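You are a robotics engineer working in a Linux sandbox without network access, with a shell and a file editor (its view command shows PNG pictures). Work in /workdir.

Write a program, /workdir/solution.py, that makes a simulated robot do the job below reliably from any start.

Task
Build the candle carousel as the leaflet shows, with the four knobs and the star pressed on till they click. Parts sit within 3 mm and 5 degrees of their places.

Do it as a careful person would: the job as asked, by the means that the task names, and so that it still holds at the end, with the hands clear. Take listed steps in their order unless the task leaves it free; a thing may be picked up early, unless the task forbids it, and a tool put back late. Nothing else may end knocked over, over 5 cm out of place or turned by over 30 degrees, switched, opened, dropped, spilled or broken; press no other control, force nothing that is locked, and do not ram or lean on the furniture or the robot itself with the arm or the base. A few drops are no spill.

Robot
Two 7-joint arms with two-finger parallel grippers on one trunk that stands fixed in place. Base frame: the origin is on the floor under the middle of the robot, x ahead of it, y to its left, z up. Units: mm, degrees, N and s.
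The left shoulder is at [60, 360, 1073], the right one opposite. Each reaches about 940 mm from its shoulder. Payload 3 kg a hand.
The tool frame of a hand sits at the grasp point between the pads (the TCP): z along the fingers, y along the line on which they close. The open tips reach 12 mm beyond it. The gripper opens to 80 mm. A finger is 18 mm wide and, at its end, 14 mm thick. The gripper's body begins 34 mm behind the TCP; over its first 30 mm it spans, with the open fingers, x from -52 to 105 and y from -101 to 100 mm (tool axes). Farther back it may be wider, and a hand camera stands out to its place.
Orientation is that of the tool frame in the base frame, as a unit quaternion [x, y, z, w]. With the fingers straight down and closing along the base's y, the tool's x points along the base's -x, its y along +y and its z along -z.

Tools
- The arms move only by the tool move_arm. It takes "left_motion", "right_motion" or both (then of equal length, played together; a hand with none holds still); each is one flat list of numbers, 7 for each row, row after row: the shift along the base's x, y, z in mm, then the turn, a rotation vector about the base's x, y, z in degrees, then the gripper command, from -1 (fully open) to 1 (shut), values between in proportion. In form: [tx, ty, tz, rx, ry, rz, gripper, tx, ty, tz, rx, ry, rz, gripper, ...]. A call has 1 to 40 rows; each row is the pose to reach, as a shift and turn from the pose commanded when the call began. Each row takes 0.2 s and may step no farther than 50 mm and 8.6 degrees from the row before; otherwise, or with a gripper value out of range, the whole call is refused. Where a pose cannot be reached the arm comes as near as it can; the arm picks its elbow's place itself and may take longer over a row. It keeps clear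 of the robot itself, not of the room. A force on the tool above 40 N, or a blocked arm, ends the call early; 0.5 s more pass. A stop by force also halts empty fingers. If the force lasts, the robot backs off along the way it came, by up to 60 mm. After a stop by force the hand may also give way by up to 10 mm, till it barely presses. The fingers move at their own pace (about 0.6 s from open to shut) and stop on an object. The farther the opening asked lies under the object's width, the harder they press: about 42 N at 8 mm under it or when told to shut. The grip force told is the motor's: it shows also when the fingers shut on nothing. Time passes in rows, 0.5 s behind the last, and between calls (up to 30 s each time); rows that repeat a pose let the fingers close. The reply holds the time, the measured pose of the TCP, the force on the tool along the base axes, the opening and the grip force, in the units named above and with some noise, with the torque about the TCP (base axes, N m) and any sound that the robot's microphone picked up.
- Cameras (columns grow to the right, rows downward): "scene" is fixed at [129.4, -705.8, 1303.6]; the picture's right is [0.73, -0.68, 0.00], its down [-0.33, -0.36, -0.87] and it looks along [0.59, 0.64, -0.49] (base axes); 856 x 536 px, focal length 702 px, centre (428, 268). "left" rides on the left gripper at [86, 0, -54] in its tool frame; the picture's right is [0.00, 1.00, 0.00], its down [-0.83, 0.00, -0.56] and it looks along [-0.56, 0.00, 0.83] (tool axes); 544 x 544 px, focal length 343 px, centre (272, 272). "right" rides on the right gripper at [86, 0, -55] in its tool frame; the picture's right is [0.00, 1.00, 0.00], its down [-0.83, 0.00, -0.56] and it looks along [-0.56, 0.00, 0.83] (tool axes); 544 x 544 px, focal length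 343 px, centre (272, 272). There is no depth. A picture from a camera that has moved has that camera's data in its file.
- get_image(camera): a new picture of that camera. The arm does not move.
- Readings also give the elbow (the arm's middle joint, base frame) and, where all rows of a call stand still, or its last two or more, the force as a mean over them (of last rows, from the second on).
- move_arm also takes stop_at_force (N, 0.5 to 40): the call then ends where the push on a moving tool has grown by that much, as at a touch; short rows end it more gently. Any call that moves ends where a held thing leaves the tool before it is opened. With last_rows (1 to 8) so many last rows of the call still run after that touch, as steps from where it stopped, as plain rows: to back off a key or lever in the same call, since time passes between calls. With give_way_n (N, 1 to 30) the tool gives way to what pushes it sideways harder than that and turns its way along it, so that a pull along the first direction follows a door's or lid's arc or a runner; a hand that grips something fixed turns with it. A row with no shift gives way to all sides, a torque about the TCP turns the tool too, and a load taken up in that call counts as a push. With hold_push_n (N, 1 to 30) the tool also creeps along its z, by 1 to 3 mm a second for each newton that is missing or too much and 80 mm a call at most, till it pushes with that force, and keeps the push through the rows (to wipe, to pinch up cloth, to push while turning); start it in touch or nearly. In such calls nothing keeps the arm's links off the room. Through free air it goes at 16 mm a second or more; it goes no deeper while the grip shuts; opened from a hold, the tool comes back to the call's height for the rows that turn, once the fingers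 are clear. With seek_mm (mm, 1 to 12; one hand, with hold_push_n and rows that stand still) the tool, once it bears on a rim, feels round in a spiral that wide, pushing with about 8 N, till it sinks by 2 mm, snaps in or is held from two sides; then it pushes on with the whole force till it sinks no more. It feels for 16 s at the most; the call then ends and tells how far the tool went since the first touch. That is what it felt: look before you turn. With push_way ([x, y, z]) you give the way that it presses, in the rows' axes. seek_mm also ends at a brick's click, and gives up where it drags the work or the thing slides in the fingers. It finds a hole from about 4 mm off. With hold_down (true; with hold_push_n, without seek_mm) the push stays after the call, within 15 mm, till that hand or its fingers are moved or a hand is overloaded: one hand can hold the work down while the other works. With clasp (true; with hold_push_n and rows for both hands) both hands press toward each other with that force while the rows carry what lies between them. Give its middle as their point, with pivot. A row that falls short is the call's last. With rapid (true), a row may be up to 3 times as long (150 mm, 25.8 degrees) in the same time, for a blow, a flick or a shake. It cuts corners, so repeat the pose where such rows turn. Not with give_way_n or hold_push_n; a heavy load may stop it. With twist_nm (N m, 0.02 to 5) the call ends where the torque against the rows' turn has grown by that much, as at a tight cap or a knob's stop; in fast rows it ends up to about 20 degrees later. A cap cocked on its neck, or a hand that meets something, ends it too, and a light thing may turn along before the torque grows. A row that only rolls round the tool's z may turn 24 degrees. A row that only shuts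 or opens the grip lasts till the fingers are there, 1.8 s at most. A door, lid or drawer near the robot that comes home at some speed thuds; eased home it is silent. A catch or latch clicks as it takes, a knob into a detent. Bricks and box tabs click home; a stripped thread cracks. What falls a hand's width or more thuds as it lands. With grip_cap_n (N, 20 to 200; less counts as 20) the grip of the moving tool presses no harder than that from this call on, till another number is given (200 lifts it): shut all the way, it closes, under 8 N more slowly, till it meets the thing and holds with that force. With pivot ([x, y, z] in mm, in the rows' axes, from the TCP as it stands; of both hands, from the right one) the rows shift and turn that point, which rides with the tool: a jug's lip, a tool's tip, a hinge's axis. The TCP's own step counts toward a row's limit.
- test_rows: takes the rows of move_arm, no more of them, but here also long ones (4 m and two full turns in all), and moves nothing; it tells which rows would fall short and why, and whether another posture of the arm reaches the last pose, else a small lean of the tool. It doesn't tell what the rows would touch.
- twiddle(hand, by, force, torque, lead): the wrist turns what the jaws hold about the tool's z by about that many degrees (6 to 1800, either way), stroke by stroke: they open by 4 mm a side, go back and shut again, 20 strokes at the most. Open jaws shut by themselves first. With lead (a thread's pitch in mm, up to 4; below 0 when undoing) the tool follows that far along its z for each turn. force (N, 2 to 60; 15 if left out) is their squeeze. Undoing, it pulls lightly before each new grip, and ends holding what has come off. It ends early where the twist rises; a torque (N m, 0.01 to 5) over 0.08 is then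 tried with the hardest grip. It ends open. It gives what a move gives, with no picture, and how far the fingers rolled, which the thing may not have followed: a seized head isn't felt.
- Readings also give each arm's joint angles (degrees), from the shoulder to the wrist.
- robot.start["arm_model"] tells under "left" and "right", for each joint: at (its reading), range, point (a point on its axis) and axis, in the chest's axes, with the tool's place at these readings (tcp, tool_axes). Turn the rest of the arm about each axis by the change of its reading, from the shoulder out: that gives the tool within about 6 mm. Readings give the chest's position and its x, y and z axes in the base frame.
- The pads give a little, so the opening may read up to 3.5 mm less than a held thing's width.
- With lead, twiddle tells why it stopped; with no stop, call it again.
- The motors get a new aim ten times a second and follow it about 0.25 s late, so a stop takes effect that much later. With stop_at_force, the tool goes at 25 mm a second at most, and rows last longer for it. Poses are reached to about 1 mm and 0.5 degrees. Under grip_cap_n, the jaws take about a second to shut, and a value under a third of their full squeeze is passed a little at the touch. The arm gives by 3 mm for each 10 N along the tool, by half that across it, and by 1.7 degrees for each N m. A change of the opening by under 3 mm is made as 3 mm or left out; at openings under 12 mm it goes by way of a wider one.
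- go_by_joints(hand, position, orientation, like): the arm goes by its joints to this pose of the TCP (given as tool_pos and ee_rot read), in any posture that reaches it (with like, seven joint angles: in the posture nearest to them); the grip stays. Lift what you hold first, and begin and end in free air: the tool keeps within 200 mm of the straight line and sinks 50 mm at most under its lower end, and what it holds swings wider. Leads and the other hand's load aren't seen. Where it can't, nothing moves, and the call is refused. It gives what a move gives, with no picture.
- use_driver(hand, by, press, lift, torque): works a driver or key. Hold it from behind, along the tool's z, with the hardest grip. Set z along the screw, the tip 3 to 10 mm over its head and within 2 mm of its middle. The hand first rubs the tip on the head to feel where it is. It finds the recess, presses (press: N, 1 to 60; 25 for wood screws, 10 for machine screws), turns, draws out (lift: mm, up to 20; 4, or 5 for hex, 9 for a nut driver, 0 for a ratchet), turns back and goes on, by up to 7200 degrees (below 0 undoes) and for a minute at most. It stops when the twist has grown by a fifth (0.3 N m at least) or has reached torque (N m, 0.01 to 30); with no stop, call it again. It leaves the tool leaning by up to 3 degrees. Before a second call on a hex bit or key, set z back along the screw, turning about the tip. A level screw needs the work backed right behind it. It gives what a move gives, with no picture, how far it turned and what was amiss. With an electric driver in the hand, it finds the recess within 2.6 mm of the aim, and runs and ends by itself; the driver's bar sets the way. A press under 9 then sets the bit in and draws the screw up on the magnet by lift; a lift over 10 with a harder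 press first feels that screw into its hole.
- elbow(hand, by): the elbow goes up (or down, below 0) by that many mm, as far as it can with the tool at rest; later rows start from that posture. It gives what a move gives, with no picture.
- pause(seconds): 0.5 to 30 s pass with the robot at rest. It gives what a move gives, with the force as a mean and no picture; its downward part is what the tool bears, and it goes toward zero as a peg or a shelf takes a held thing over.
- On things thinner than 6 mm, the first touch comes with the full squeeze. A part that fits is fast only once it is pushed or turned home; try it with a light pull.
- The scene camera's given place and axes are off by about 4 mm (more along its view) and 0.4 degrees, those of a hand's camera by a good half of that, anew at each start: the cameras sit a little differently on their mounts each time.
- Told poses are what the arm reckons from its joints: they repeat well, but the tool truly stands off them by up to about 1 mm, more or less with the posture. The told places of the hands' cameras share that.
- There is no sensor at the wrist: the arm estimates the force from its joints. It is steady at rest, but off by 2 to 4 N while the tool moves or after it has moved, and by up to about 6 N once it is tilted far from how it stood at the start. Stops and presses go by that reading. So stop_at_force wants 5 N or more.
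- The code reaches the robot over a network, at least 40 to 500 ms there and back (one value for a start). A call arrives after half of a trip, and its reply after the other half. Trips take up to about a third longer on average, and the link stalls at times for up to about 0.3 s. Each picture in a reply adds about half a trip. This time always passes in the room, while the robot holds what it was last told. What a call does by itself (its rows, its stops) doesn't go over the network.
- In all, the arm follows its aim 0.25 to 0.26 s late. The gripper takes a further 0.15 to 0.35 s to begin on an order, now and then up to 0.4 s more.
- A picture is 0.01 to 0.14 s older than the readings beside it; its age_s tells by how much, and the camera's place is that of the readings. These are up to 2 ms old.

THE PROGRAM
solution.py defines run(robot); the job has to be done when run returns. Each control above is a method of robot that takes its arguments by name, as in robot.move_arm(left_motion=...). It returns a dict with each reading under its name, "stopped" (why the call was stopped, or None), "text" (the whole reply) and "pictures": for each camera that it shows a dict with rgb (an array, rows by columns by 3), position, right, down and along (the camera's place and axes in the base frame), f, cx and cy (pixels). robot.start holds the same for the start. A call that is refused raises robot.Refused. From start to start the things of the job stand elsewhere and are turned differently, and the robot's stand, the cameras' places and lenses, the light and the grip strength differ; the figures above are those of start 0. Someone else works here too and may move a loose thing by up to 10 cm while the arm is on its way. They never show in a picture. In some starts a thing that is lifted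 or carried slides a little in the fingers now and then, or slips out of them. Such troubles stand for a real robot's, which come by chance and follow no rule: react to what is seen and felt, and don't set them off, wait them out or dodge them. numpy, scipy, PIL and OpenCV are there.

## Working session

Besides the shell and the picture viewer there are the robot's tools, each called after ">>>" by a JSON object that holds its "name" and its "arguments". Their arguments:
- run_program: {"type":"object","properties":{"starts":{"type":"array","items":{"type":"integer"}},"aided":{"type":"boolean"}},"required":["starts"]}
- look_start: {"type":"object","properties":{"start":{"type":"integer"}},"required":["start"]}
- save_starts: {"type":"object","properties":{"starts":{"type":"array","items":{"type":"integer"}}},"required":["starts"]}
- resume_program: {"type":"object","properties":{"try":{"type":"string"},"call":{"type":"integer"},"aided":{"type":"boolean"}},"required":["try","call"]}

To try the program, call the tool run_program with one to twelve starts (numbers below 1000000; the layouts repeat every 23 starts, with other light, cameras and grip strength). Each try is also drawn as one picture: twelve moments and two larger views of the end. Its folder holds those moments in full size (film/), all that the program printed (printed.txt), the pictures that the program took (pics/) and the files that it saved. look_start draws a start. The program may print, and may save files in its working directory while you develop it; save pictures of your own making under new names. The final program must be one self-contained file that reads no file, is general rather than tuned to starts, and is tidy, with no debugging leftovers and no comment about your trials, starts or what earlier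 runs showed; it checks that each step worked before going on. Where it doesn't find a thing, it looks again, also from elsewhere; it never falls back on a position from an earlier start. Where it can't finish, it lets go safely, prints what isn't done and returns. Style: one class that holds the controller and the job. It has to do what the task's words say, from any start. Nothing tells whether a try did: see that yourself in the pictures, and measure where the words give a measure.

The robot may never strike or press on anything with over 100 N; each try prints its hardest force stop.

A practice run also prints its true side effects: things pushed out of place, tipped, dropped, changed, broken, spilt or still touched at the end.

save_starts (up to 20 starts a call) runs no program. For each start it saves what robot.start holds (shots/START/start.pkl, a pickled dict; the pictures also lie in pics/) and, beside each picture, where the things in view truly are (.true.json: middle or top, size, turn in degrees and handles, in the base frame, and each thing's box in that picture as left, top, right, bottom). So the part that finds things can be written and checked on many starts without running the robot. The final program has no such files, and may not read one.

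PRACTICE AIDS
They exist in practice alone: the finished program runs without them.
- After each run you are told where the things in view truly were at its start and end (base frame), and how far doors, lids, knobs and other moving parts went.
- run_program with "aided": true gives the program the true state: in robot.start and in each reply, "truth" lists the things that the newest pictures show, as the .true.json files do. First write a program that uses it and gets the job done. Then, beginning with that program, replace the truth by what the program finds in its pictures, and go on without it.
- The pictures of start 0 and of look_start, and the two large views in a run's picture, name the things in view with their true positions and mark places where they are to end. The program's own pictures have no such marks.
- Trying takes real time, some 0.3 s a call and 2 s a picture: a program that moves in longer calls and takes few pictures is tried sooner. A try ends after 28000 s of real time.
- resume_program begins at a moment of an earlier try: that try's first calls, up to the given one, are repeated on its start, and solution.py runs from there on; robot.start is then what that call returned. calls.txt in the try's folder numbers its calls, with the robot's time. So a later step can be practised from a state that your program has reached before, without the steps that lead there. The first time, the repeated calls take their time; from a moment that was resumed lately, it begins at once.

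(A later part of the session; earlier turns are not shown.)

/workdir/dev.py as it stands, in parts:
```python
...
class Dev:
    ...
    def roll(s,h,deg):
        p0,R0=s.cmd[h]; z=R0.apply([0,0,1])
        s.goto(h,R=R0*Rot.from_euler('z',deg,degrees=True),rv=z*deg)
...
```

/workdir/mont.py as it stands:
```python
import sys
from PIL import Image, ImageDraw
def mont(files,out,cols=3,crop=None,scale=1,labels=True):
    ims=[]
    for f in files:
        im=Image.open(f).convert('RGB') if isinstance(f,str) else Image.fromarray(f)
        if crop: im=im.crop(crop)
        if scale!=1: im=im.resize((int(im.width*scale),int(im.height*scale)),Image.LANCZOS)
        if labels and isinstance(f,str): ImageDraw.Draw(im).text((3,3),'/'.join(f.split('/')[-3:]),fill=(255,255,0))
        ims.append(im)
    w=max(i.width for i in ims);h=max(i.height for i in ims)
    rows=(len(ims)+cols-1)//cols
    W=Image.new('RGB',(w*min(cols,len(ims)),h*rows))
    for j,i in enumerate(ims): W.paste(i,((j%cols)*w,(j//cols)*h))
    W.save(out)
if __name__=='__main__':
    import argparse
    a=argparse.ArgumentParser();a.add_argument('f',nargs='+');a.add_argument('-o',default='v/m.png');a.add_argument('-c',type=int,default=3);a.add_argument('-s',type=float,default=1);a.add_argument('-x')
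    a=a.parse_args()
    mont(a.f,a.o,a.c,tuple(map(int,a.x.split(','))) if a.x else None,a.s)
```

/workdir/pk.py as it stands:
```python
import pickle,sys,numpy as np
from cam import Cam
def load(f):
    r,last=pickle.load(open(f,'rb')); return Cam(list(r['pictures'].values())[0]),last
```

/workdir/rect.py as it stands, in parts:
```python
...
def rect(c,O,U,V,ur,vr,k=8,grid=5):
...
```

View /workdir/v/m.png

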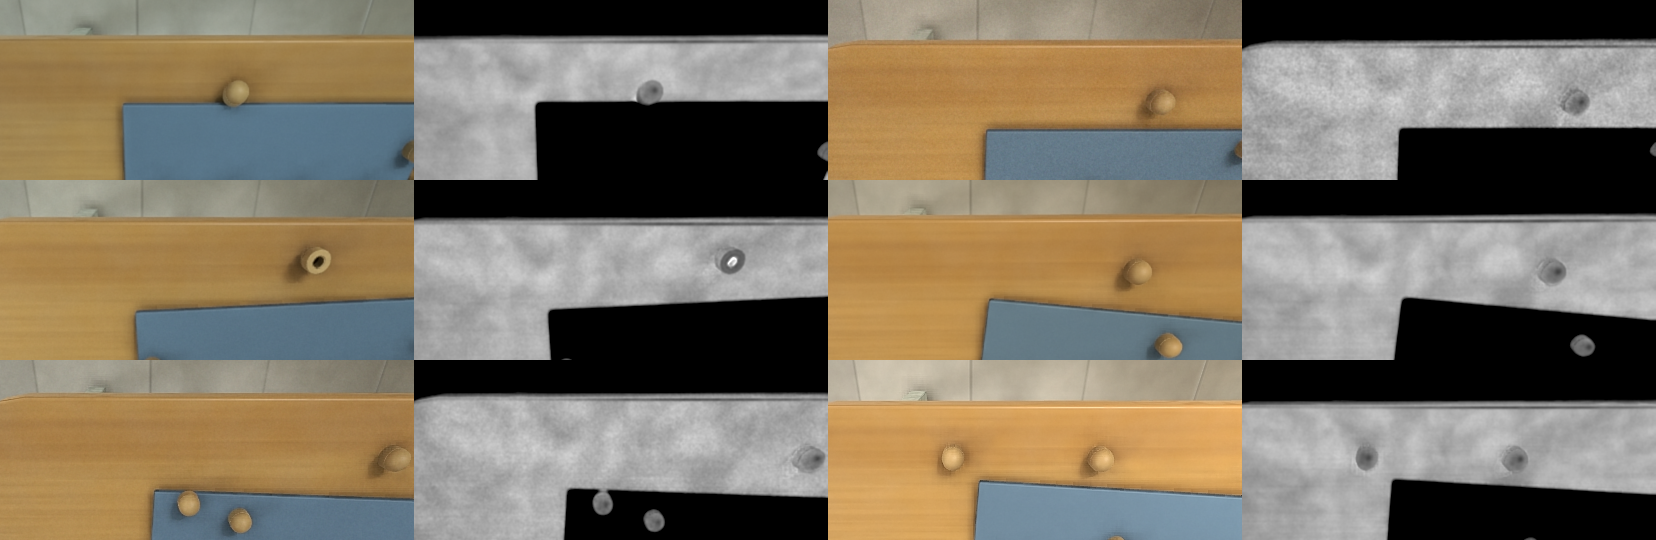

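```bash
mkdir -p /workdir/src; cd /workdir/src; cat > a_head.py <<'E'
"""Builds the candle carousel in the order of its leaflet.

Parts are found by colour in the hand cameras' pictures and measured by fitting their outlines.
Grasps and ways are chosen for clearance against a model of everything on the table.
Lengths are in mm, angles in degrees, and a pose is a 4 x 4 matrix.
"""
from itertools import product
from types import SimpleNamespace as Record

import cv2
import numpy as np
from scipy import ndimage
from scipy.spatial.transform import Rotation

UP = np.array([0.0, 0.0, 1.0])


# ---------------------------------------------------------------- poses

def pose(place=(0, 0, 0), turn=(0, 0, 0)):
    """A pose from a place and a rotation vector (or rotation matrix)."""
    out = np.eye(4)
    out[:3, 3] = place
    out[:3, :3] = turn if np.ndim(turn) == 2 else cv2.Rodrigues(np.radians(np.array(turn, float)))[0]
    return out


def inverse(a):
    return pose(-a[:3, 3] @ a[:3, :3], a[:3, :3].T)


def apply(a, points):
    return np.asarray(points, float) @ a[:3, :3].T + a[:3, 3]


def shifted(a, by):
    return pose(a[:3, 3] + by, a[:3, :3])


def turn_of(matrix):
    return Rotation.from_matrix(matrix[:3, :3]).as_rotvec(degrees=True)


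def unit(v):
    return v / np.maximum(np.linalg.norm(v, axis=-1, keepdims=True), 1e-9)


def length(v):
    return float(np.linalg.norm(v))


def angle(a, b):
    return float(np.degrees(np.arccos(np.clip(unit(a) @ unit(b), -1, 1))))


def heading(v):
    return float(np.degrees(np.arctan2(v[1], v[0])))


def toward(azimuth):
    return np.array([np.cos(np.radians(azimuth)), np.sin(np.radians(azimuth)), 0.0])


def wrap(degrees):
    return (degrees + 180) % 360 - 180


def swing(a, b):
    """The shortest rotation (as a vector) that takes direction a to b."""
    axis = np.cross(a, b)
    return unit(axis if length(axis) > 1e-6 else np.cross(a, [0.6, 0.8, 0.0])) * angle(a, b)


def standing(place, yaw=0.0):
    return pose(place, (0, 0, yaw))


E
cat > b_shapes.py <<'E'
# ---------------------------------------------------------------- shapes

CELL, RIM = 0.25, 12.0


def distance_table(outline):
    """Signed distances to a polygon on a grid, and the grid's corner."""
    corner = outline.min(0) - RIM
    size = np.ceil((outline.max(0) + RIM - corner) / CELL).astype(int) + 1
    inside = np.zeros(size[::-1], np.uint8)
    cv2.fillPoly(inside, [np.round((outline - corner) / CELL * 16).astype(np.int32)], 1, shift=4)
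    table = cv2.distanceTransform(1 - inside, cv2.DIST_L2, 5) - cv2.distanceTransform(inside, cv2.DIST_L2, 5)
    return (table + 1) * CELL, corner


def along(a, b, step):
    count = max(int(round(length(b - a) / step)), 1)
    return a + np.outer((np.arange(count) + 0.5) / count, b - a)


def edge_rows(points, tangent, side_a, side_b, span):
    """Edge samples: point, tangent, the normals of the two faces that meet there, length stood for."""
    columns = [np.broadcast_to(c, points.shape) for c in (points, tangent, side_a, side_b)]
    return np.column_stack(columns + [np.full(len(points), span)])


def lathe(profile, colour, at=(0, 0, 0), step=1.5):
    """A turned piece; profile lists (radius, height) from the bottom outward and up."""
    profile = np.array(profile, float)
    sides = unit(np.diff(profile, axis=0))
    normals = sides[:, ::-1] * [1, -1]

    def ring(radius, height, angles):
        return np.column_stack([radius * np.cos(angles), radius * np.sin(angles), np.full(len(angles), height)])

    rows, skin = [], []
    for i, (a, b) in enumerate(zip(profile, profile[1:])):
        count = int(np.clip(2 * np.pi * max(a[0], b[0]) / step, 32, 240))
        angles, half = np.arange(count) * 2 * np.pi / count, np.pi / count
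        if abs(sides[i, 1]) > 0.05:
            for point in along(a, b, step):
                rows.append(edge_rows(ring(*point, angles), ring(*sides[i], angles), ring(*normals[i], angles - half),
                                      ring(*normals[i], angles + half), min(length(b - a), step)))
        if i and normals[i - 1] @ sides[i] < 0:
            rows.append(edge_rows(ring(*a, angles), ring(1, 0, angles + np.pi / 2), ring(*normals[i - 1], angles),
                                  ring(*normals[i], angles), a[0] * 2 * half))
        spacing = 4.0 if profile[:, 0].max() < 30 else 7.0
        for point in along(a, b, spacing) if length(b - a) < 2 else np.vstack([along(a, b, spacing), b]):
            count = max(int(2 * np.pi * point[0] / spacing), 5)
            skin.append(ring(*point, np.arange(count) * 2 * np.pi / count))
    whole = np.vstack([profile, profile[::-1] * [-1, 1]]) if profile[0, 0] == 0 else profile
    return make_piece(rows, skin, whole, None, colour, pose(at))


def plate(outline, low, high, colour, frame=None, step=1.5):
    """A flat piece; outline runs anticlockwise in its frame's x and y, low and high bound its z."""
    outline = np.array(outline, float)
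    corners = np.column_stack([outline, np.zeros(len(outline))])
    sides = unit(np.roll(corners, -1, 0) - corners)
    normals = np.cross(sides, UP)
    rows, skin = [], []
    for i, (a, b) in enumerate(zip(corners, np.roll(corners, -1, 0))):
        for height, face in ((low, -UP), (high, UP)):
            points = along(a, b, step) + height * UP
            rows.append(edge_rows(points, sides[i], normals[i], face, length(b - a) / len(points)))
            skin.append(along(a, b, 5.0) + height * UP)
        if normals[i - 1] @ sides[i] < 0:
            rows.append(edge_rows(along(a + low * UP, a + high * UP, step), UP, normals[i - 1], normals[i], step))
    grid = np.mgrid[tuple(slice(a, b, 7.0) for a, b in zip(outline.min(0), outline.max(0)))].reshape(2, -1).T
    skin += [[[*p, high]] for p in grid if cv2.pointPolygonTest(outline.astype(np.float32), tuple(p), False) > 0]
    return make_piece(rows, skin, outline, (low, high), colour, np.eye(4) if frame is None else frame)


def make_piece(rows, skin, outline, bounds, colour, frame):
    rows = np.vstack(rows)
    rows[:, :12] = (rows[:, :12].reshape(-1, 3) @ frame[:3, :3].T).reshape(-1, 12)
    rows[:, :3] += frame[:3, 3]
    table, corner = distance_table(outline)
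    return Record(rows=rows, skin=apply(frame, np.vstack(skin)), table=table, corner=corner, bounds=bounds,
                  colour=colour, into=inverse(frame))


def make_shape(*pieces):
    """Joins pieces, leaving out the edges and surface points that lie inside another piece."""
    shape = Record(pieces=pieces)
    rows = np.vstack([np.column_stack([p.rows, np.full(len(p.rows), COLOURS.index(p.colour))]) for p in pieces])
    rows = rows[distance(shape, rows[:, :3]) > -0.4]
    skin = np.vstack([p.skin for p in pieces])
    shape.skin = skin[distance(shape, skin) > -0.4]
    shape.point, shape.tangent, shape.side_a, shape.side_b = rows[:, :12].reshape(-1, 4, 3).transpose(1, 0, 2).copy()
    shape.span, shape.colour = rows[:, 12], rows[:, 13].astype(int)
    shape.sharp = (shape.side_a * shape.side_b).sum(1) < 0.85
    shape.middle = (skin.min(0) + skin.max(0)) / 2
    shape.radius = np.linalg.norm(skin - shape.middle, axis=1).max() + 1
    return shape


def distance(shape, points):
    """Signed distance from points in the shape's frame to its surface."""
    best = np.full(len(points), 1e3)
    for piece in shape.pieces:
        local = apply(piece.into, points)
        flat = local[:, :2] if piece.bounds else np.column_stack([np.hypot(local[:, 0], local[:, 1]), local[:, 2]])
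        cells = (flat - piece.corner) / CELL
        kept = np.clip(np.round(cells), 0, np.array(piece.table.shape[::-1]) - 1).astype(int)
        beyond = np.hypot(*(cells - kept).T) * CELL
        here = piece.table[kept[:, 1], kept[:, 0]] + np.where(beyond > CELL, 0.7 * beyond, 0)
        if piece.bounds:
            here = np.maximum(here, np.maximum(piece.bounds[0] - local[:, 2], local[:, 2] - piece.bounds[1]))
        best = np.minimum(best, here)
    return best


def hidden(shape, points, eye, margin):
    """Which points the shape hides from the eye (all in the shape's frame)."""
    way = unit(eye - points)
    nearest = ((shape.middle - points) * way).sum(1)
    room = shape.radius ** 2 - ((shape.middle - points) ** 2).sum(1) + nearest ** 2
    half = np.sqrt(np.maximum(room, 0))
    gone, end = np.maximum(nearest - half, 0.8), np.minimum(nearest + half, np.linalg.norm(eye - points, axis=1))
    out = np.zeros(len(points), bool)
    live = np.flatnonzero(gone < end)
    for count in range(30):
        if not len(live):
            break
        gap = distance(shape, points[live] + gone[live, None] * way[live])
        out[live[gap < margin]] = True
        gone[live] += np.maximum(gap, 1.0 + 0.15 * count)
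        live = live[(gap >= margin) & (gone[live] < end[live])]
    return out


def arc(centre, radius, first, last, count):
    angles = np.radians(np.linspace(first, last, count))
    return [(centre[0] + radius * np.cos(a), centre[1] + radius * np.sin(a)) for a in angles]


def tube(inner, outer, low, high, colour, at=(0, 0, 0)):
    return lathe([(inner, low), (outer, low), (outer, high), (inner, high)] + [(inner, low)] * (inner > 0), colour, at)


E
cat > d_vision.py <<'E'
# ---------------------------------------------------------------- pictures

def project(view, points):
    local = apply(view.into, points)
    return view.centre + view.f * local[..., :2] / np.maximum(local[..., 2:], 1.0)


def rays(view, pixels):
    flat = (np.asarray(pixels, float) - view.centre) / view.f
    return unit(np.concatenate([flat, np.ones(flat.shape[:-1] + (1,))], -1) @ view.pose[:3, :3].T)


def on_level(view, pixels, height):
    way = rays(view, pixels)
    return view.pose[:3, 3] + way * (height - view.pose[2, 3]) / np.minimum(way[..., 2:], -1e-3)


def sample(image, pixels):
    grid = pixels.reshape(-1, 2).astype(np.float32)
    padded = np.pad(grid, ((0, -len(grid) % 512), (0, 0))).reshape(-1, 512, 2)
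    values = cv2.remap(image, padded, None, cv2.INTER_LINEAR, borderMode=cv2.BORDER_REPLICATE)
    return values.reshape((-1,) + image.shape[2:])[:len(grid)].reshape(pixels.shape[:-1] + image.shape[2:])


def in_frame(view, pixels, margin=3):
    return ((pixels > margin) & (pixels < np.array(view.rgb.shape[1::-1]) - 1 - margin)).all(-1)


def make_view(picture, camera, blockers=()):
    """A picture with its camera's pose, and the (shape, pose) pairs of the hand that block its sight."""
    smooth = cv2.GaussianBlur(picture["rgb"].astype(np.float32), (0, 0), 0.7)
    red, green, blue = cv2.split(np.log(smooth + 25))
    contrast = cv2.merge([(red + green + blue) / 3, 1.6 * (red - green), 1.6 * (green - blue)])
    return Record(rgb=picture["rgb"], smooth=smooth, contrast=contrast, pose=camera, into=inverse(camera),
                  f=picture["f"], centre=np.array([picture["cx"], picture["cy"]]) - 0.5, blockers=list(blockers),
                  colours=None)


def visible_edges(shape, where, view, others=(), most=260):
    """The shape's edge samples that the view should show: index, and whether each is on the outline."""
    eye = apply(inverse(where), view.pose[:3, 3])
    sight = eye - shape.point
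    front_a, front_b = (shape.side_a * sight).sum(1) > 0, (shape.side_b * sight).sum(1) > 0
    outline = front_a != front_b
    index = np.flatnonzero(outline | (front_a & front_b & shape.sharp))
    index = index[in_frame(view, project(view, apply(where, shape.point[index])))]
    share = max(len(index) / (2 * most), 1)
    index = index[np.arange(0, len(index) - 0.5, share).astype(int)]
    if shape.pieces:
        index = index[~hidden(shape, shape.point[index], eye, -0.3)]
    for other, place in list(others) + view.blockers:
        into = inverse(place)
        index = index[~hidden(other, apply(into @ where, shape.point[index]), apply(into, view.pose[:3, 3]), 0.3)]
    return Record(index=index, outline=outline[index], share=share)


def match_edges(shape, where, view, edges, reach, pivot):
    """Looks across each edge sample for the picture's edge: its offset in pixels, the trust in it, the
    offset's change with a shift and turn of the shape, and the length of edge (pixels) that the sample stands for."""
    index, turn = edges.index, where[:3, :3]
    points = apply(where, shape.point[index])
    sight = points - view.pose[:3, 3]
    outward = (shape.side_a[index] + shape.side_b[index]) @ turn.T
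    tangent = shape.tangent[index] @ turn.T
    across = np.cross(tangent, sight)
    across *= np.where((across * outward).sum(1) < 0, -1, 1)[:, None]
    across = np.where(shape.sharp[index, None], across, np.cross(sight, np.cross(outward, sight)))
    across = across @ view.pose[:3, :3]
    across /= np.maximum(np.hypot(across[:, 0], across[:, 1]), 1e-9)[:, None]
    normal, depth = across[:, :2], sight @ view.pose[:3, 2]
    pull = across @ view.pose[:3, :3].T * (view.f / depth)[:, None]
    slope = np.column_stack([pull, np.radians(np.cross(points - pivot, pull))])

    steps = np.arange(-np.ceil(2.2 * reach) - 1.5, np.ceil(2.2 * reach) + 1.6, 0.5 if reach < 3 else 1.0)
    spots = project(view, points)[:, None] + steps[:, None] * normal[:, None]
    side = normal[:, None, ::-1] * [0.7, -0.7]
    seen = sample(view.contrast, spots + side) + sample(view.contrast, spots - side)
    strength = np.linalg.norm(seen[:, 2:] - seen[:, :-2], axis=2) / (4 * (steps[1] - steps[0]))
    before, here, after = strength[:, :-2], strength[:, 1:-1], strength[:, 2:]
    offset = steps[2:-2] + (steps[1] - steps[0]) * np.clip(
        0.5 * (before - after) / np.minimum(before - 2 * here + after, -1e-6), -0.5, 0.5)
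    weight = ((here >= before) & (here > after)) * here ** 2 / (here ** 2 + 0.045 ** 2)
    if view.colours is not None:
        inner = np.clip(np.round(spots[:, 2:-2] - 2 * normal[:, None]).astype(int), 0,
                        np.array(view.rgb.shape[1::-1]) - 1)
        weight *= 0.15 + 0.85 * view.colours[shape.colour[index, None], inner[..., 1], inner[..., 0]]
    weight *= np.exp(-0.5 * (offset / reach) ** 2)
    keen = weight ** 2 * np.sqrt(here)
    offset = (keen * offset).sum(1) / (keen.sum(1) + 1e-12)
    extent = shape.span[index] * view.f / depth * np.linalg.norm(np.cross(tangent, unit(sight)), axis=1)
    return offset, weight.max(1), slope, extent * edges.share * np.where(edges.outline, 1.0, 0.6)


def fit(shape, start, views, slack, others=(), reaches=(5, 3, 1.8, 1.0), pivot=None, axes=None, prior=None):
    """Fits the shape's edges to the views. slack: how far it may shift along and turn about the given axes.
    Gives the pose, the share of its edges that were found, a score, and the doubt left in the six figures."""
    prior = start if prior is None else prior
    pivot = shape.middle if pivot is None else np.array(pivot, float)
    frame = np.kron(np.eye(2), np.eye(3) if axes is None else axes)
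    stiff = np.zeros((7, 7))
    stiff[:6, :6], stiff[6, 6] = frame @ np.diag(1 / np.square(np.array(slack, float))) @ frame.T, 1 / 0.25 ** 2
    where, bleed, normal = start, 0.0, stiff
    found = total = 0.0
    for stage, reach in enumerate(reaches):
        if stage != len(reaches) - 1 or not stage:
            edges = [visible_edges(shape, where, view, others) for view in views]
        for _ in range(3):
            centre = apply(where, pivot)
            away = np.r_[centre - apply(prior, pivot), turn_of(where[:3, :3] @ prior[:3, :3].T), bleed]
            normal, pull, found, total = stiff.copy(), -stiff @ away, 0.0, 0.0
            for view, seen in zip(views, edges):
                if len(seen.index):
                    offset, trust, slope, extent = match_edges(shape, where, view, seen, reach, centre)
                    slope = np.column_stack([slope, seen.outline])
                    weight = trust * extent / (8 * (0.2 + 0.25 * reach) ** 2)
                    normal += slope.T @ (slope * weight[:, None])
                    pull += slope.T @ (weight * (offset - bleed * seen.outline))
                    found, total = found + trust @ extent, total + extent.sum()
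            step = np.linalg.solve(normal, pull)
            where = pose(centre + step[:3], step[3:6]) @ pose(-centre) @ where
            bleed += step[6]
    doubt = np.sqrt(np.diag(frame.T @ np.linalg.inv(normal)[:6, :6] @ frame))
    return Record(pose=where, share=found / max(total, 30.0), score=found - 0.3 * total, seen=total, doubt=doubt)


E
cat > c_parts.py <<'E'
COLOURS = ["any", "red", "green", "white", "wood", "brass", "brown", "dark", "blue", "table"]
TABLE, MAT = 740.0, 8.0
PAD = dict(x=9.0, y=11.0, tip=12.0, back=-9.0)


def pad_edges(opening):
    """The straight edges of both finger pads that the hand's camera sees, in the tool frame."""
    rows = []
    for s in (1, -1):
        x, y, tip, back = PAD['x'], s * (opening / 2 + PAD['y']), PAD['tip'], PAD['back']
        for a, b, out in (((x, y - s, tip), (x, y - 8 * s, tip), UP), ((x, y, back + 1), (x, y, tip - 2), (0, s, 0)),
                          ((x - 2, y, back), (1 - x, y, back), (0, s, 0)),
                          ((-x, y - s, back), (-x, y - 8 * s, back), (-1, 0, 0))):
            a, b, eye = np.array(a), np.array(b), unit(CAMERA[:3, 3] - a)
            rows.append(edge_rows(along(a, b, 0.7), unit(b - a), eye + 0.1 * np.array(out), -eye + 0.1 * np.array(out), 0.7))
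    rows = np.vstack(rows)
    return Record(pieces=(), point=rows[:, :3], tangent=rows[:, 3:6], side_a=rows[:, 6:9], side_b=rows[:, 9:12],
                  span=rows[:, 12], colour=np.full(len(rows), COLOURS.index("dark")), sharp=np.ones(len(rows), bool))


CAMERA = pose((85.7, 0, -54), (0, -34.24, 0)) @ pose(turn=(0, 0, 90))


E
cd ..; cat > build.py <<'E'
import glob
def text(skip=()): return ''.join(open(f).read() for f in sorted(glob.glob('/workdir/src/*.py')) if not any(k in f for k in skip))
if __name__=='__main__':
    t=text(); open('/workdir/lib.py','w').write(t)
E
python3 build.py; cat > dv.py <<'E'
from lib import *
import pickle
from mont import mont
def told(p): 
    U,_,V=np.linalg.svd(np.array([p['right'],p['down'],p['along']]).T); return pose(p['position'],U@V)
def draw(view,items,k=4,crop=None,others=(),pad=15,size=None):
    """items: list of (shape,pose); returns magnified crop with edge samples"""
    pts=[]
    for sh,w in items:
        e=visible_edges(sh,w,view,others,most=600); pts.append((project(view,apply(w,sh.point[e.index])),e.outline))
    allp=np.vstack([p for p,_ in pts])
    if crop is None:
        if not len(allp): allp=np.array([[0,0],[543,543.]])
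        lo=np.maximum(allp.min(0)-pad,0).astype(int); hi=(allp.max(0)+pad).astype(int)
    else: lo,hi=np.array(crop[:2]),np.array(crop[2:])
    im=view.rgb[lo[1]:hi[1],lo[0]:hi[0]]
    if size: k=size/max(im.shape[:2])
    im=cv2.resize(im,None,fx=k,fy=k,interpolation=cv2.INTER_CUBIC)
    for p,o in pts:
        for q,oo in zip(p,o):
            cv2.circle(im,tuple(np.round(((q-lo+0.5)*k-0.5)*8).astype(int)),7,(0,255,255) if oo else (255,0,255),-1,cv2.LINE_AA,3)
    return im
E
cat > t1.py <<'E'
from dv import *
import lib
from scipy.optimize import least_squares
V=[]
for s in range(23):
    d=pickle.load(open(f'shots/{s}/start.pkl','rb'))
    for h in('left','right'): V.append(make_view(d['pictures'][h],CAMERA))
sh=pad_edges(80)
def cal(v,sh):
    best=None
    for dx,dy in product((-2.5,0,2.5),repeat=2):
        r=fit(sh,pose(CAMERA[:3,:3]@[dx,dy,0]),[v],(2.5,2.5,2.5,.3,.3,.3),pivot=CAMERA[:3,3],prior=np.eye(4))
        if best is None or r.score>best.score: best=r
    return best
R=[cal(v,sh) for v in V]
M=np.array([np.r_[(inverse(r.pose)@CAMERA)[:3,3]-CAMERA[:3,3],turn_of(inverse(r.pose)),r.share] for r in R])
print(M.mean(0).round(2),M.std(0).round(2),M[:,6].min()); print(R[0].doubt)
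mont([draw(V[i],[(sh,R[i].pose)],4,(40,350,170,470)) for i in (0,2,6)],'v/m.png')
E
time python3 t1.py
```

```text
[ 0.34 -0.07 -2.5   0.02  0.1  -0.03  0.55] [2.29 1.98 2.11 0.26 0.08 0.19 0.05] 0.45573445653797334
[0.26370898 0.54349288 0.38544815 0.1363221  0.25117381 0.22431217]
real	0m4.266s
user	0m3.947s
sys	0m0.404s
```

View /workdir/v/m.png

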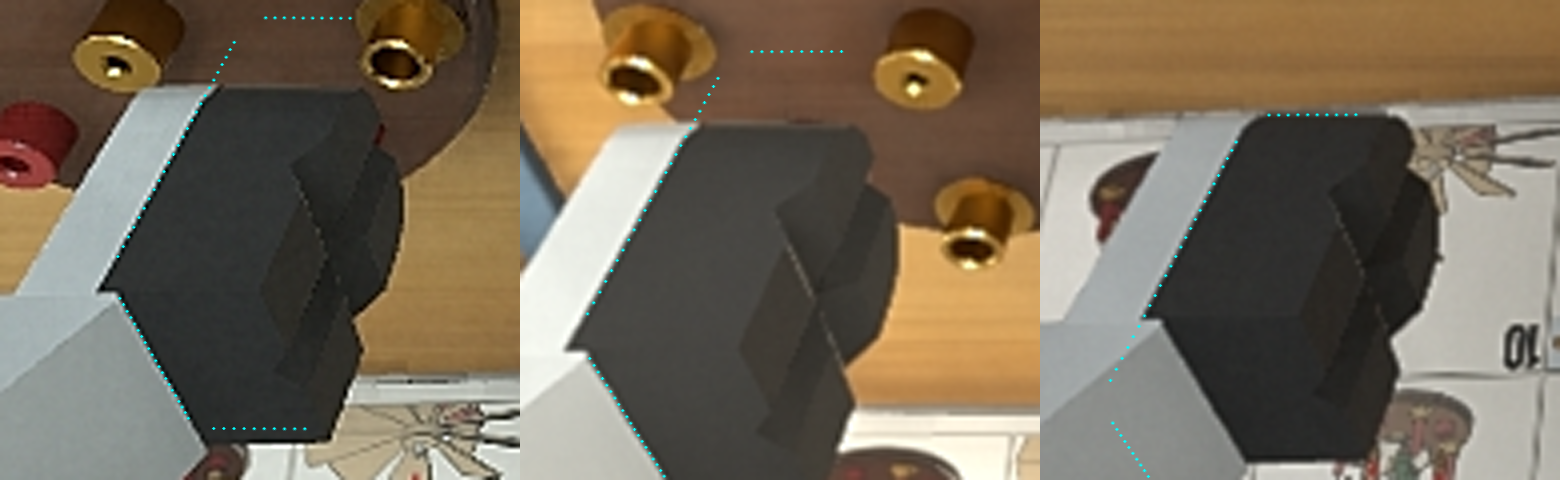

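```bash
cd /workdir; python3 - <<'E'
s=open('src/c_parts.py').read()
a=s.index('PAD = dict'); b=s.index('    rows = np.vstack(rows)\n    return Record(pieces=()')
s=s[:a]+'''PAD = dict(x1=8.7, y1=11.3, z2=-6.0, y2=10.7, tip=9.7, back=-6.0)


def pad_edges(opening):
    """The straight edges of both finger pads that the hand's camera sees, in the tool frame."""
    rows = []
    P=PAD
    for s in (1, -1):
        for a, b, out in (((8.7, 9, P['tip']), (8.7, 3, P['tip']), UP), ((P['x1'], P['y1'], -5), (P['x1'], P['y1'], 7), (0, s, 0)),
                          ((6, P['y2'], P['z2']), (-7, P['y2'], P['z2']), (0, s, 0)),
                          ((-8.7, 9.5, P['back']), (-8.7, 3, P['back']), (-1, 0, 0))):
            a, b = (np.add(end, (0, opening / 2, 0)) * (1, s, 1) for end in (a, b))
            eye, out = unit(CAMERA[:3, 3] - a), 0.1 * np.array(out)
            rows.append(edge_rows(along(a, b, 0.7), unit(b - a), out + eye, out - eye, 0.7))
'''+s[b:]
open('src/c_parts.py','w').write(s)
E
python3 build.py; cat > t1.py <<'E'
from dv import *
import lib
from scipy.optimize import least_squares
G=[]
for s in range(23):
    d=pickle.load(open(f'shots/{s}/start.pkl','rb'))
    for h in('left','right'):
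        g=[(make_view(d['pictures'][h],CAMERA),80.)]
        if s in (1,2,4,5,8,11,19,22):
            D=pickle.load(open(f'runs/006_start{s}/data.pkl','rb'))
            for e in D['S']:
                if e['h']==h and e['tag']=='base': g.append((make_view(e['pic'],CAMERA),e['last'][h+'_grip_width']))
        G.append(g)
print([w for v,w in G[2]],[w for v,w in G[3]],[w for v,w in G[4]])
def cal(v,sh):
    return max((fit(sh,pose(CAMERA[:3,:3]@[dx,dy,0]),[v],(2.5,2.5,2.5,.25,.25,.25),pivot=CAMERA[:3,3],prior=np.eye(4)) for dx,dy in product((-2.5,0,2.5),repeat=2)),key=lambda r:r.score)
W=[cal(g[0][0],pad_edges(80)).pose for g in G]
keys=list(PAD)
for it,reach in enumerate((3,2,2,1.2,1.2,1,1)):
    n=len(G)*6+len(keys)+1; H=np.zeros((n,n)); b=np.zeros(n); res=[]
    for i,g in enumerate(G):
        c=apply(W[i],CAMERA[:3,3]); away=np.r_[c-CAMERA[:3,3],turn_of(W[i])]; S=np.diag(1/np.array([1.6]*3+[.18]*3)**2)
        H[6*i:6*i+6,6*i:6*i+6]+=S; b[6*i:6*i+6]-=S@away
        for v,w in g:
            w=80 if w>78 else w
            sh=pad_edges(w); e=visible_edges(sh,W[i],v); off,tr,sl,ext=match_edges(sh,W[i],v,e,reach,c)
            J=np.zeros((len(off),n)); J[:,6*i:6*i+6]=sl
            for k,key in enumerate(keys):
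                PAD[key]+=1e-3; s2=pad_edges(w); PAD[key]-=1e-3
                J[:,6*len(G)+k]=(((s2.point-sh.point)[e.index]/1e-3@W[i][:3,:3].T)*sl[:,:3]).sum(1)
            wt=tr*ext/(8*(0.2+.25*reach)**2)/len(g); H+=J.T@(J*wt[:,None]); b+=J.T@(wt*off); res.append((np.sqrt((tr*off**2).sum()/tr.sum()),tr.mean()))
    H+=np.eye(n)*1e-3; x=np.linalg.solve(H,b)
    for i in range(len(G)):
        c=apply(W[i],CAMERA[:3,3]); W[i]=pose(c+x[6*i:6*i+3],x[6*i+3:6*i+6])@pose(-c)@W[i]
    for k,key in enumerate(keys): PAD[key]+=x[6*len(G)+k]
    print({k:round(float(v),2) for k,v in PAD.items()},np.mean(res,0).round(2),np.min(res,0).round(2))
M=np.array([np.r_[(inverse(w)@CAMERA)[:3,3]-CAMERA[:3,3],turn_of(inverse(w))] for w in W]); print(M.mean(0).round(2),M.std(0).round(2),abs(M).max(0).round(2))
mont([draw(G[i][j][0],[(pad_edges(G[i][j][1]),W[i])],3.5,c) for i,j,c in ((0,0,(40,350,170,470)),(2,0,(40,350,170,470)),(2,2,(190,350,350,470)))],'v/m.png')
E
time python3 t1.py
```

```text
[80.0, 40.0, 16.1, 80.1] [80.0, 40.0, 16.1, 79.8] [80.0, 40.0, 16.1, 79.7]
{'x1': 8.68, 'y1': 10.48, 'z2': -4.7, 'y2': 9.76, 'tip': 10.26, 'back': -5.1} [1.3  0.78] [0.51 0.39]
{'x1': 9.32, 'y1': 10.05, 'z2': -5.2, 'y2': 9.25, 'tip': 10.25, 'back': -5.13} [0.85 0.78] [0.17 0.43]
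{'x1': 9.85, 'y1': 9.66, 'z2': -5.87, 'y2': 8.56, 'tip': 10.18, 'back': -5.18} [0.81 0.8 ] [0.17 0.33]
{'x1': 10.14, 'y1': 9.36, 'z2': -6.33, 'y2': 8.1, 'tip': 10.07, 'back': -5.27} [0.56 0.77] [0.16 0.15]
{'x1': 10.18, 'y1': 9.31, 'z2': -6.43, 'y2': 8.01, 'tip': 10.04, 'back': -5.29} [0.42 0.81] [0.15 0.16]
{'x1': 10.15, 'y1': 9.3, 'z2': -6.45, 'y2': 7.99, 'tip': 10.01, 'back': -5.33} [0.37 0.8 ] [0.16 0.12]
{'x1': 10.16, 'y1': 9.3, 'z2': -6.46, 'y2': 7.98, 'tip': 10.01, 'back': -5.33} [0.37 0.8 ] [0.16 0.12]
[-0.24 -0.1   0.    0.04  0.   -0.01] [1.64 1.58 1.83 0.16 0.08 0.08] [3.43 4.21 5.6  0.42 0.16 0.18]
real	0m6.343s
user	0m7.875s
sys	0m0.759s
```

View /workdir/v/m.png

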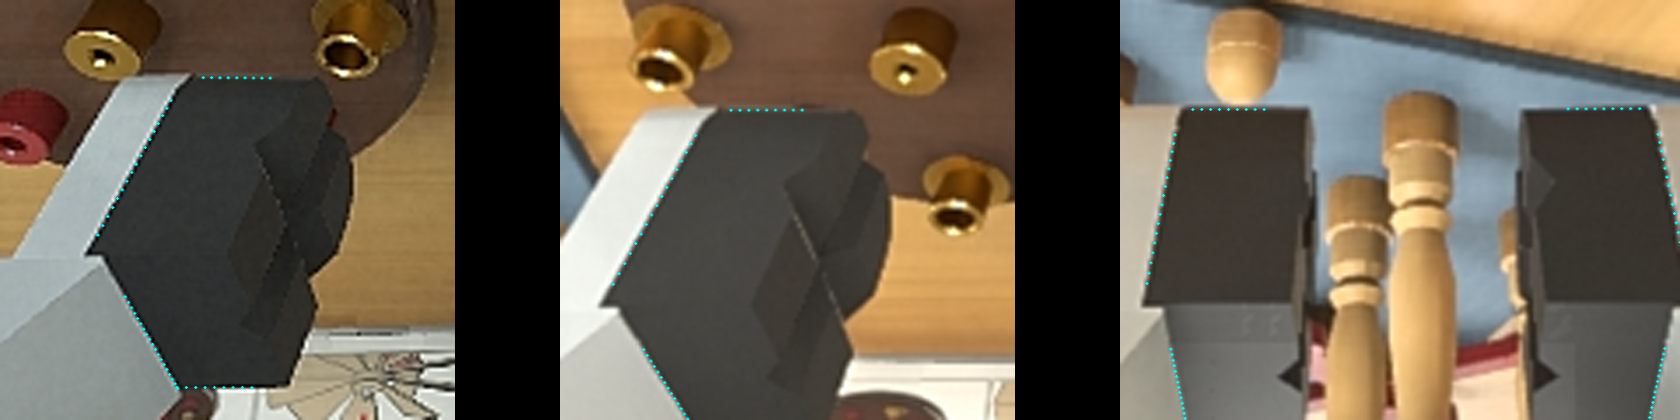

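```bash
cd /workdir; cat > t2.py <<'E'
from dv import *
import lib
from rect import rect; from cam import Cam
from PIL import Image
PAD.update(x1=10.16,y1=9.3,z2=-6.46,y2=7.98,tip=10.01,back=-5.33)
def cal(pic):
    v=make_view(pic,CAMERA); sh=pad_edges(80)
    r=max((fit(sh,pose(CAMERA[:3,:3]@[dx,dy,0]),[v],(2.,2.,2.,.2,.2,.2),pivot=CAMERA[:3,3],prior=np.eye(4)) for dx,dy in product((-2.5,0,2.5),repeat=2)),key=lambda r:r.score)
    return inverse(r.pose)@CAMERA
d=pickle.load(open('shots/0/start.pkl','rb'))
M={h:cal(d['pictures'][h]) for h in('left','right')}
w={h:d['pictures'][h]['position']-(pose(d[h+'_tool_pos'],Rotation.from_quat(d[h+'_ee_rot']).as_matrix())@CAMERA)[:3,3] for h in M}
def cam(f,h):
    c=Cam(f if isinstance(f,str) else f); T=shifted(told(dict(position=c.p,right=c.R[:,0],down=c.R[:,1],along=c.R[:,2])),-w[h])@inverse(CAMERA)@M[h]
    c.p=T[:3,3]; c.R=T[:3,:3]; return c
P='runs/003_start0/pics/'
if __name__=='__main__':
    a=rect(cam(P+'008_right.png','right'),np.array([785,-40,774.]),[0,1,0],[-1,0,0],(-105,20),(-20,105),6)
    b=rect(cam(P+'013_right.png','right'),np.array([865,-381,768.]),[0,1,0],[-.988,0,.156],(-35,90),(-35,90),6)
    from pk import load
    r,l=pickle.load(open('runs/005_start0/star_under.pkl','rb')); T=pose(l['left_tool_pos'],Rotation.from_quat(l['left_ee_rot']).as_matrix())
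    c=rect(cam(r['pictures']['right'],'right'),apply(T,[0,0,8]),T[:3,1],-T[:3,0],(-20,20),(-20,30),10)
    r,l=pickle.load(open('runs/005_start0/star_own.pkl','rb')); T=pose(l['left_tool_pos'],Rotation.from_quat(l['left_ee_rot']).as_matrix())
    e=rect(cam(P+'036_left.png','left'),np.array([725,104,755.]),[.76,-.65,0],[.65,.76,0],(-20,20),(-20,30),10)
    f=rect(cam(P+'032_left.png','left'),np.array([878,310,763.]),[0,1,0],[-1,0,0],(-40,90),(-10,90),5)
    W=Image.new('RGB',(1500,1250))
    for im,xy in((a,(0,0)),(b,(750,0)),(c,(0,750)),(e,(400,750)),(f,(800,750))): W.paste(Image.fromarray(im),xy)
    W.save('v/m.png')
E
python3 t2.py
```

```text
(no output)
```

View /workdir/v/m.png

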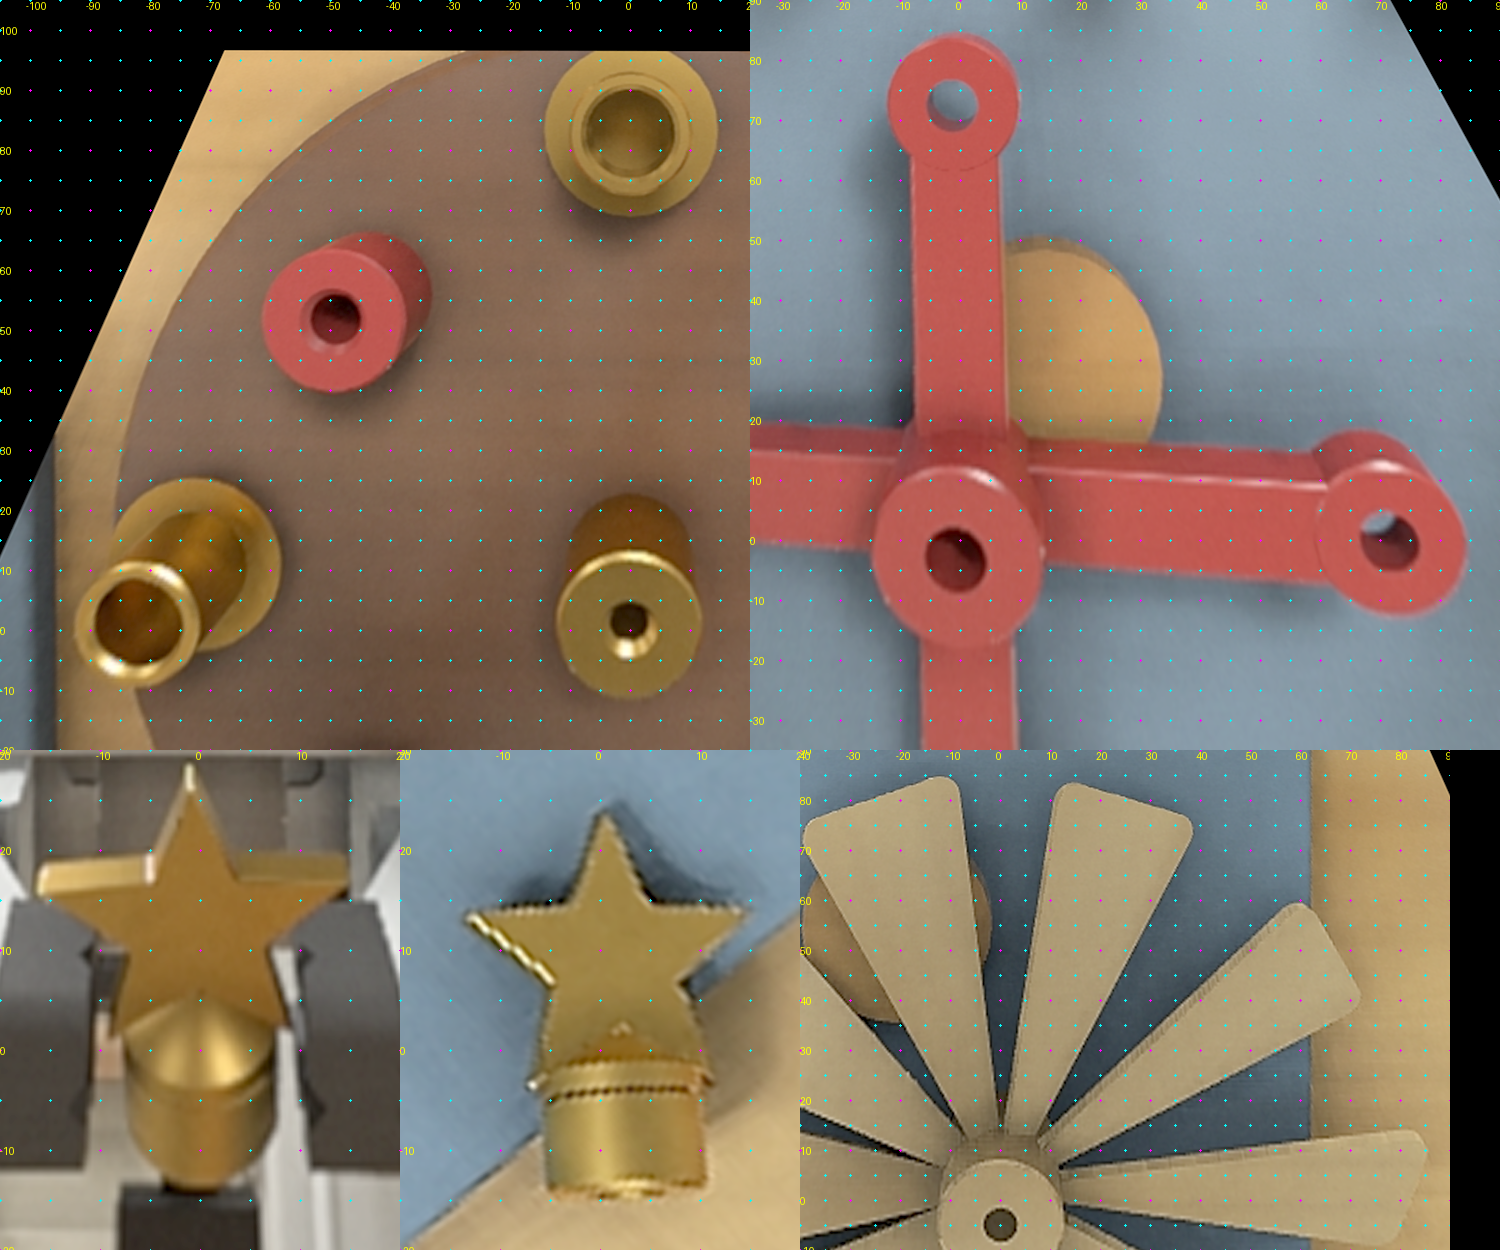

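```bash
cd /workdir
python3 - <<'E'
s=open('src/c_parts.py').read()
s=s.replace("PAD = dict(x1=8.7, y1=11.3, z2=-6.0, y2=10.7, tip=9.7, back=-6.0)","PAD = dict(x1=10.16,y1=9.3,z2=-6.46,y2=7.98,tip=10.01,back=-5.33)")
open('src/c_parts.py','w').write(s)
E
python3 build.py
cat > prm.py <<'E'
from dv import *
def base(q):
    P=[lathe([(0,0),(q['R'],0),(q['R'],q['h']-2),(q['R']-2,q['h']),(0,q['h'])],'brown')]
    h=q['h']
    P.append(lathe([(0,h),(q['br'],h),(q['br'],q['bh']),(4.8,q['bh']),(3.3,q['bh']-1.5),(3.3,h+1),(0,h+1)],'brass'))
    for k in range(4):
        P.append(lathe([(0,h),(q['sr'],h),(q['sr'],q['sh']),(5.8,q['sh']),(q['si'],q['sh']-1.5),(q['si'],h+.5),(0,h+.5)],'red',q['sR']*toward(45+90*k)))
        P.append(lathe([(0,h),(q['dr'],h),(q['dr'],h+q['dh']),(q['cr'],h+q['dh']),(q['cr'],q['ch']),(q['ci']+1,q['ch']),(q['ci'],q['ch']-1),(q['ci'],h+2),(0,h+2)],'brass',q['cR']*toward(90*k)))
    return make_shape(*P)
Q=dict(base=dict(R=101,h=18,br=12,bh=36,sr=12,sh=32,si=4.3,sR=72,dr=16,dh=2,cr=10.3,ch=34,ci=7.3,cR=83))
def cal(pic):
    v=make_view(pic,CAMERA); sh=pad_edges(80)
    r=max((fit(sh,pose(CAMERA[:3,:3]@[dx,dy,0]),[v],(2.,2.,2.,.2,.2,.2),pivot=CAMERA[:3,3],prior=np.eye(4)) for dx,dy in product((-2.5,0,2.5),repeat=2)),key=lambda r:r.score)
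    return r
def toolpose(l,h): return pose(l[h+'_tool_pos'],Rotation.from_quat(l[h+'_ee_rot']).as_matrix())
def finger(w):
    return make_shape(*[plate(np.array([(w/2,12),(w/2+14,12),(w/2+15,-7),(w/2+26,-34),(w/2+8,-34),(w/2,-7)][::-s])*[s,1],-10.5,10.5,'any',pose(turn=[[0,0,1],[1,0,0],[0,1,0]])) for s in(1,-1)])
def dataset(s):
    D=pickle.load(open(f'runs/006_start{s}/data.pkl','rb')); d=D['start']; V=[]; M={}; w={}
    for h in('left','right'):
        vs=[make_view(e['pic'],CAMERA) for e in D['S'] if e['h']==h and e['tag']=='survey']
        r=cal(D['S'][0 if h=='left' else 7]['pic']); r=fit(pad_edges(80),r.pose,vs,(2.,2.,2.,.2,.2,.2),pivot=CAMERA[:3,3],prior=np.eye(4),reaches=(3,1.5,1))
        M[h]=inverse(r.pose)@CAMERA; w[h]=d['pictures'][h]['position']-(toolpose(d,h)@CAMERA)[:3,3]
    for e in D['S']:
        h=e['h']
        if h=='scene': continue
        T=shifted(told(e['pic']),-w[h])@inverse(CAMERA)
        v=make_view(e['pic'],T@M[h],[(finger(round(e['last'][h+'_grip_width'])),T)]); v.tool=T; v.h=h; v.tag=e['tag']; v.w=e['last'][h+'_grip_width']; V.append(v)
    return Record(V=V,M=M,w=w,truth=d['truth'])
def metric(sh,items,reach=1.0):
    t=0;n=0
    for W,vs in items:
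        for v in vs:
            e=visible_edges(sh,W,v,most=500)
            if len(e.index):
                o,tr,sl,ex=match_edges(sh,W,v,e,reach,W[:3,3]); t+=tr@ex; n+=ex.sum()
    return (t-0.3*n)/len(items),t/n
def tune(make,q,items,slack,steps=(1,.5,.25),keys=None):
    for st in steps:
        sh=make(q); items=[(fit(sh,W,vs,slack,reaches=(2,1.2,1)).pose,vs) for W,vs in items]
        reach=max(1,st*1.5); best=metric(sh,items,reach)[0]
        for k in keys or q:
            for sg in(1,-1):
                moved=False
                while True:
                    q2=dict(q); q2[k]=round(q[k]+sg*st,2); m=metric(make(q2),items,reach)[0]
                    if m>best: best=m;q=q2;moved=True
                    else: break
                if moved: break
        print(q,metric(make(q),items),flush=True)
    return q,items
E
cat > t3.py <<'E'
from prm import *
items=[]; sh=base(Q['base'])
for s in(2,5,11):
    D=dataset(s); t=D.truth[0]
    for h in('left','right'):
        vs=[v for v in D.V if v.tag=='base' and v.h==h]
        r=fit(sh,standing([*t['centre'][:2],740],t['yaw']),vs,(5,5,1,.1,.1,3)); items.append((r.pose,vs)); print(s,h,(r.pose[:3,3]-[*t['centre'][:2],740]).round(1),round(r.share,2))
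q,items=tune(base,Q['base'],items,(5,5,.3,.1,.1,3))
mont([draw(items[i][1][j],[(base(q),items[i][0])],size=780) for i,j in((0,2),(3,0))],'v/m.png')
E
time python3 t3.py
```

```text
2 left [ 0.1  0.1 -0.8] 0.54
2 right [ 0.  -0.1 -0.8] 0.57
5 left [ 1.3 -0.  -1.4] 0.51
5 right [ 0.4 -1.  -1.5] 0.55
11 left [ 0.6 -0.4 -0.6] 0.57
11 right [-1.2  0.8 -1.5] 0.58
{'R': 101, 'h': 18, 'br': 12, 'bh': 36, 'sr': 12, 'sh': 33, 'si': 4.3, 'sR': 71, 'dr': 16, 'dh': 2, 'cr': 10.3, 'ch': 35, 'ci': 8.3, 'cR': 82} (np.float64(3657.496919565912), np.float64(0.6128195673956623))
{'R': 101, 'h': 18, 'br': 11.5, 'bh': 36, 'sr': 12, 'sh': 33.5, 'si': 3.8, 'sR': 71, 'dr': 16, 'dh': 2, 'cr': 10.3, 'ch': 34.5, 'ci': 8.8, 'cR': 82} (np.float64(4194.5902873465775), np.float64(0.6528169899960704))
{'R': 101, 'h': 18, 'br': 11.75, 'bh': 36, 'sr': 12, 'sh': 33.5, 'si': 4.05, 'sR': 70.75, 'dr': 16, 'dh': 2.25, 'cr': 10.3, 'ch': 34.5, 'ci': 9.05, 'cR': 82} (np.float64(4383.37269963799), np.float64(0.6609942051228422))
real	0m27.837s
user	0m27.795s
sys	0m0.240s
```

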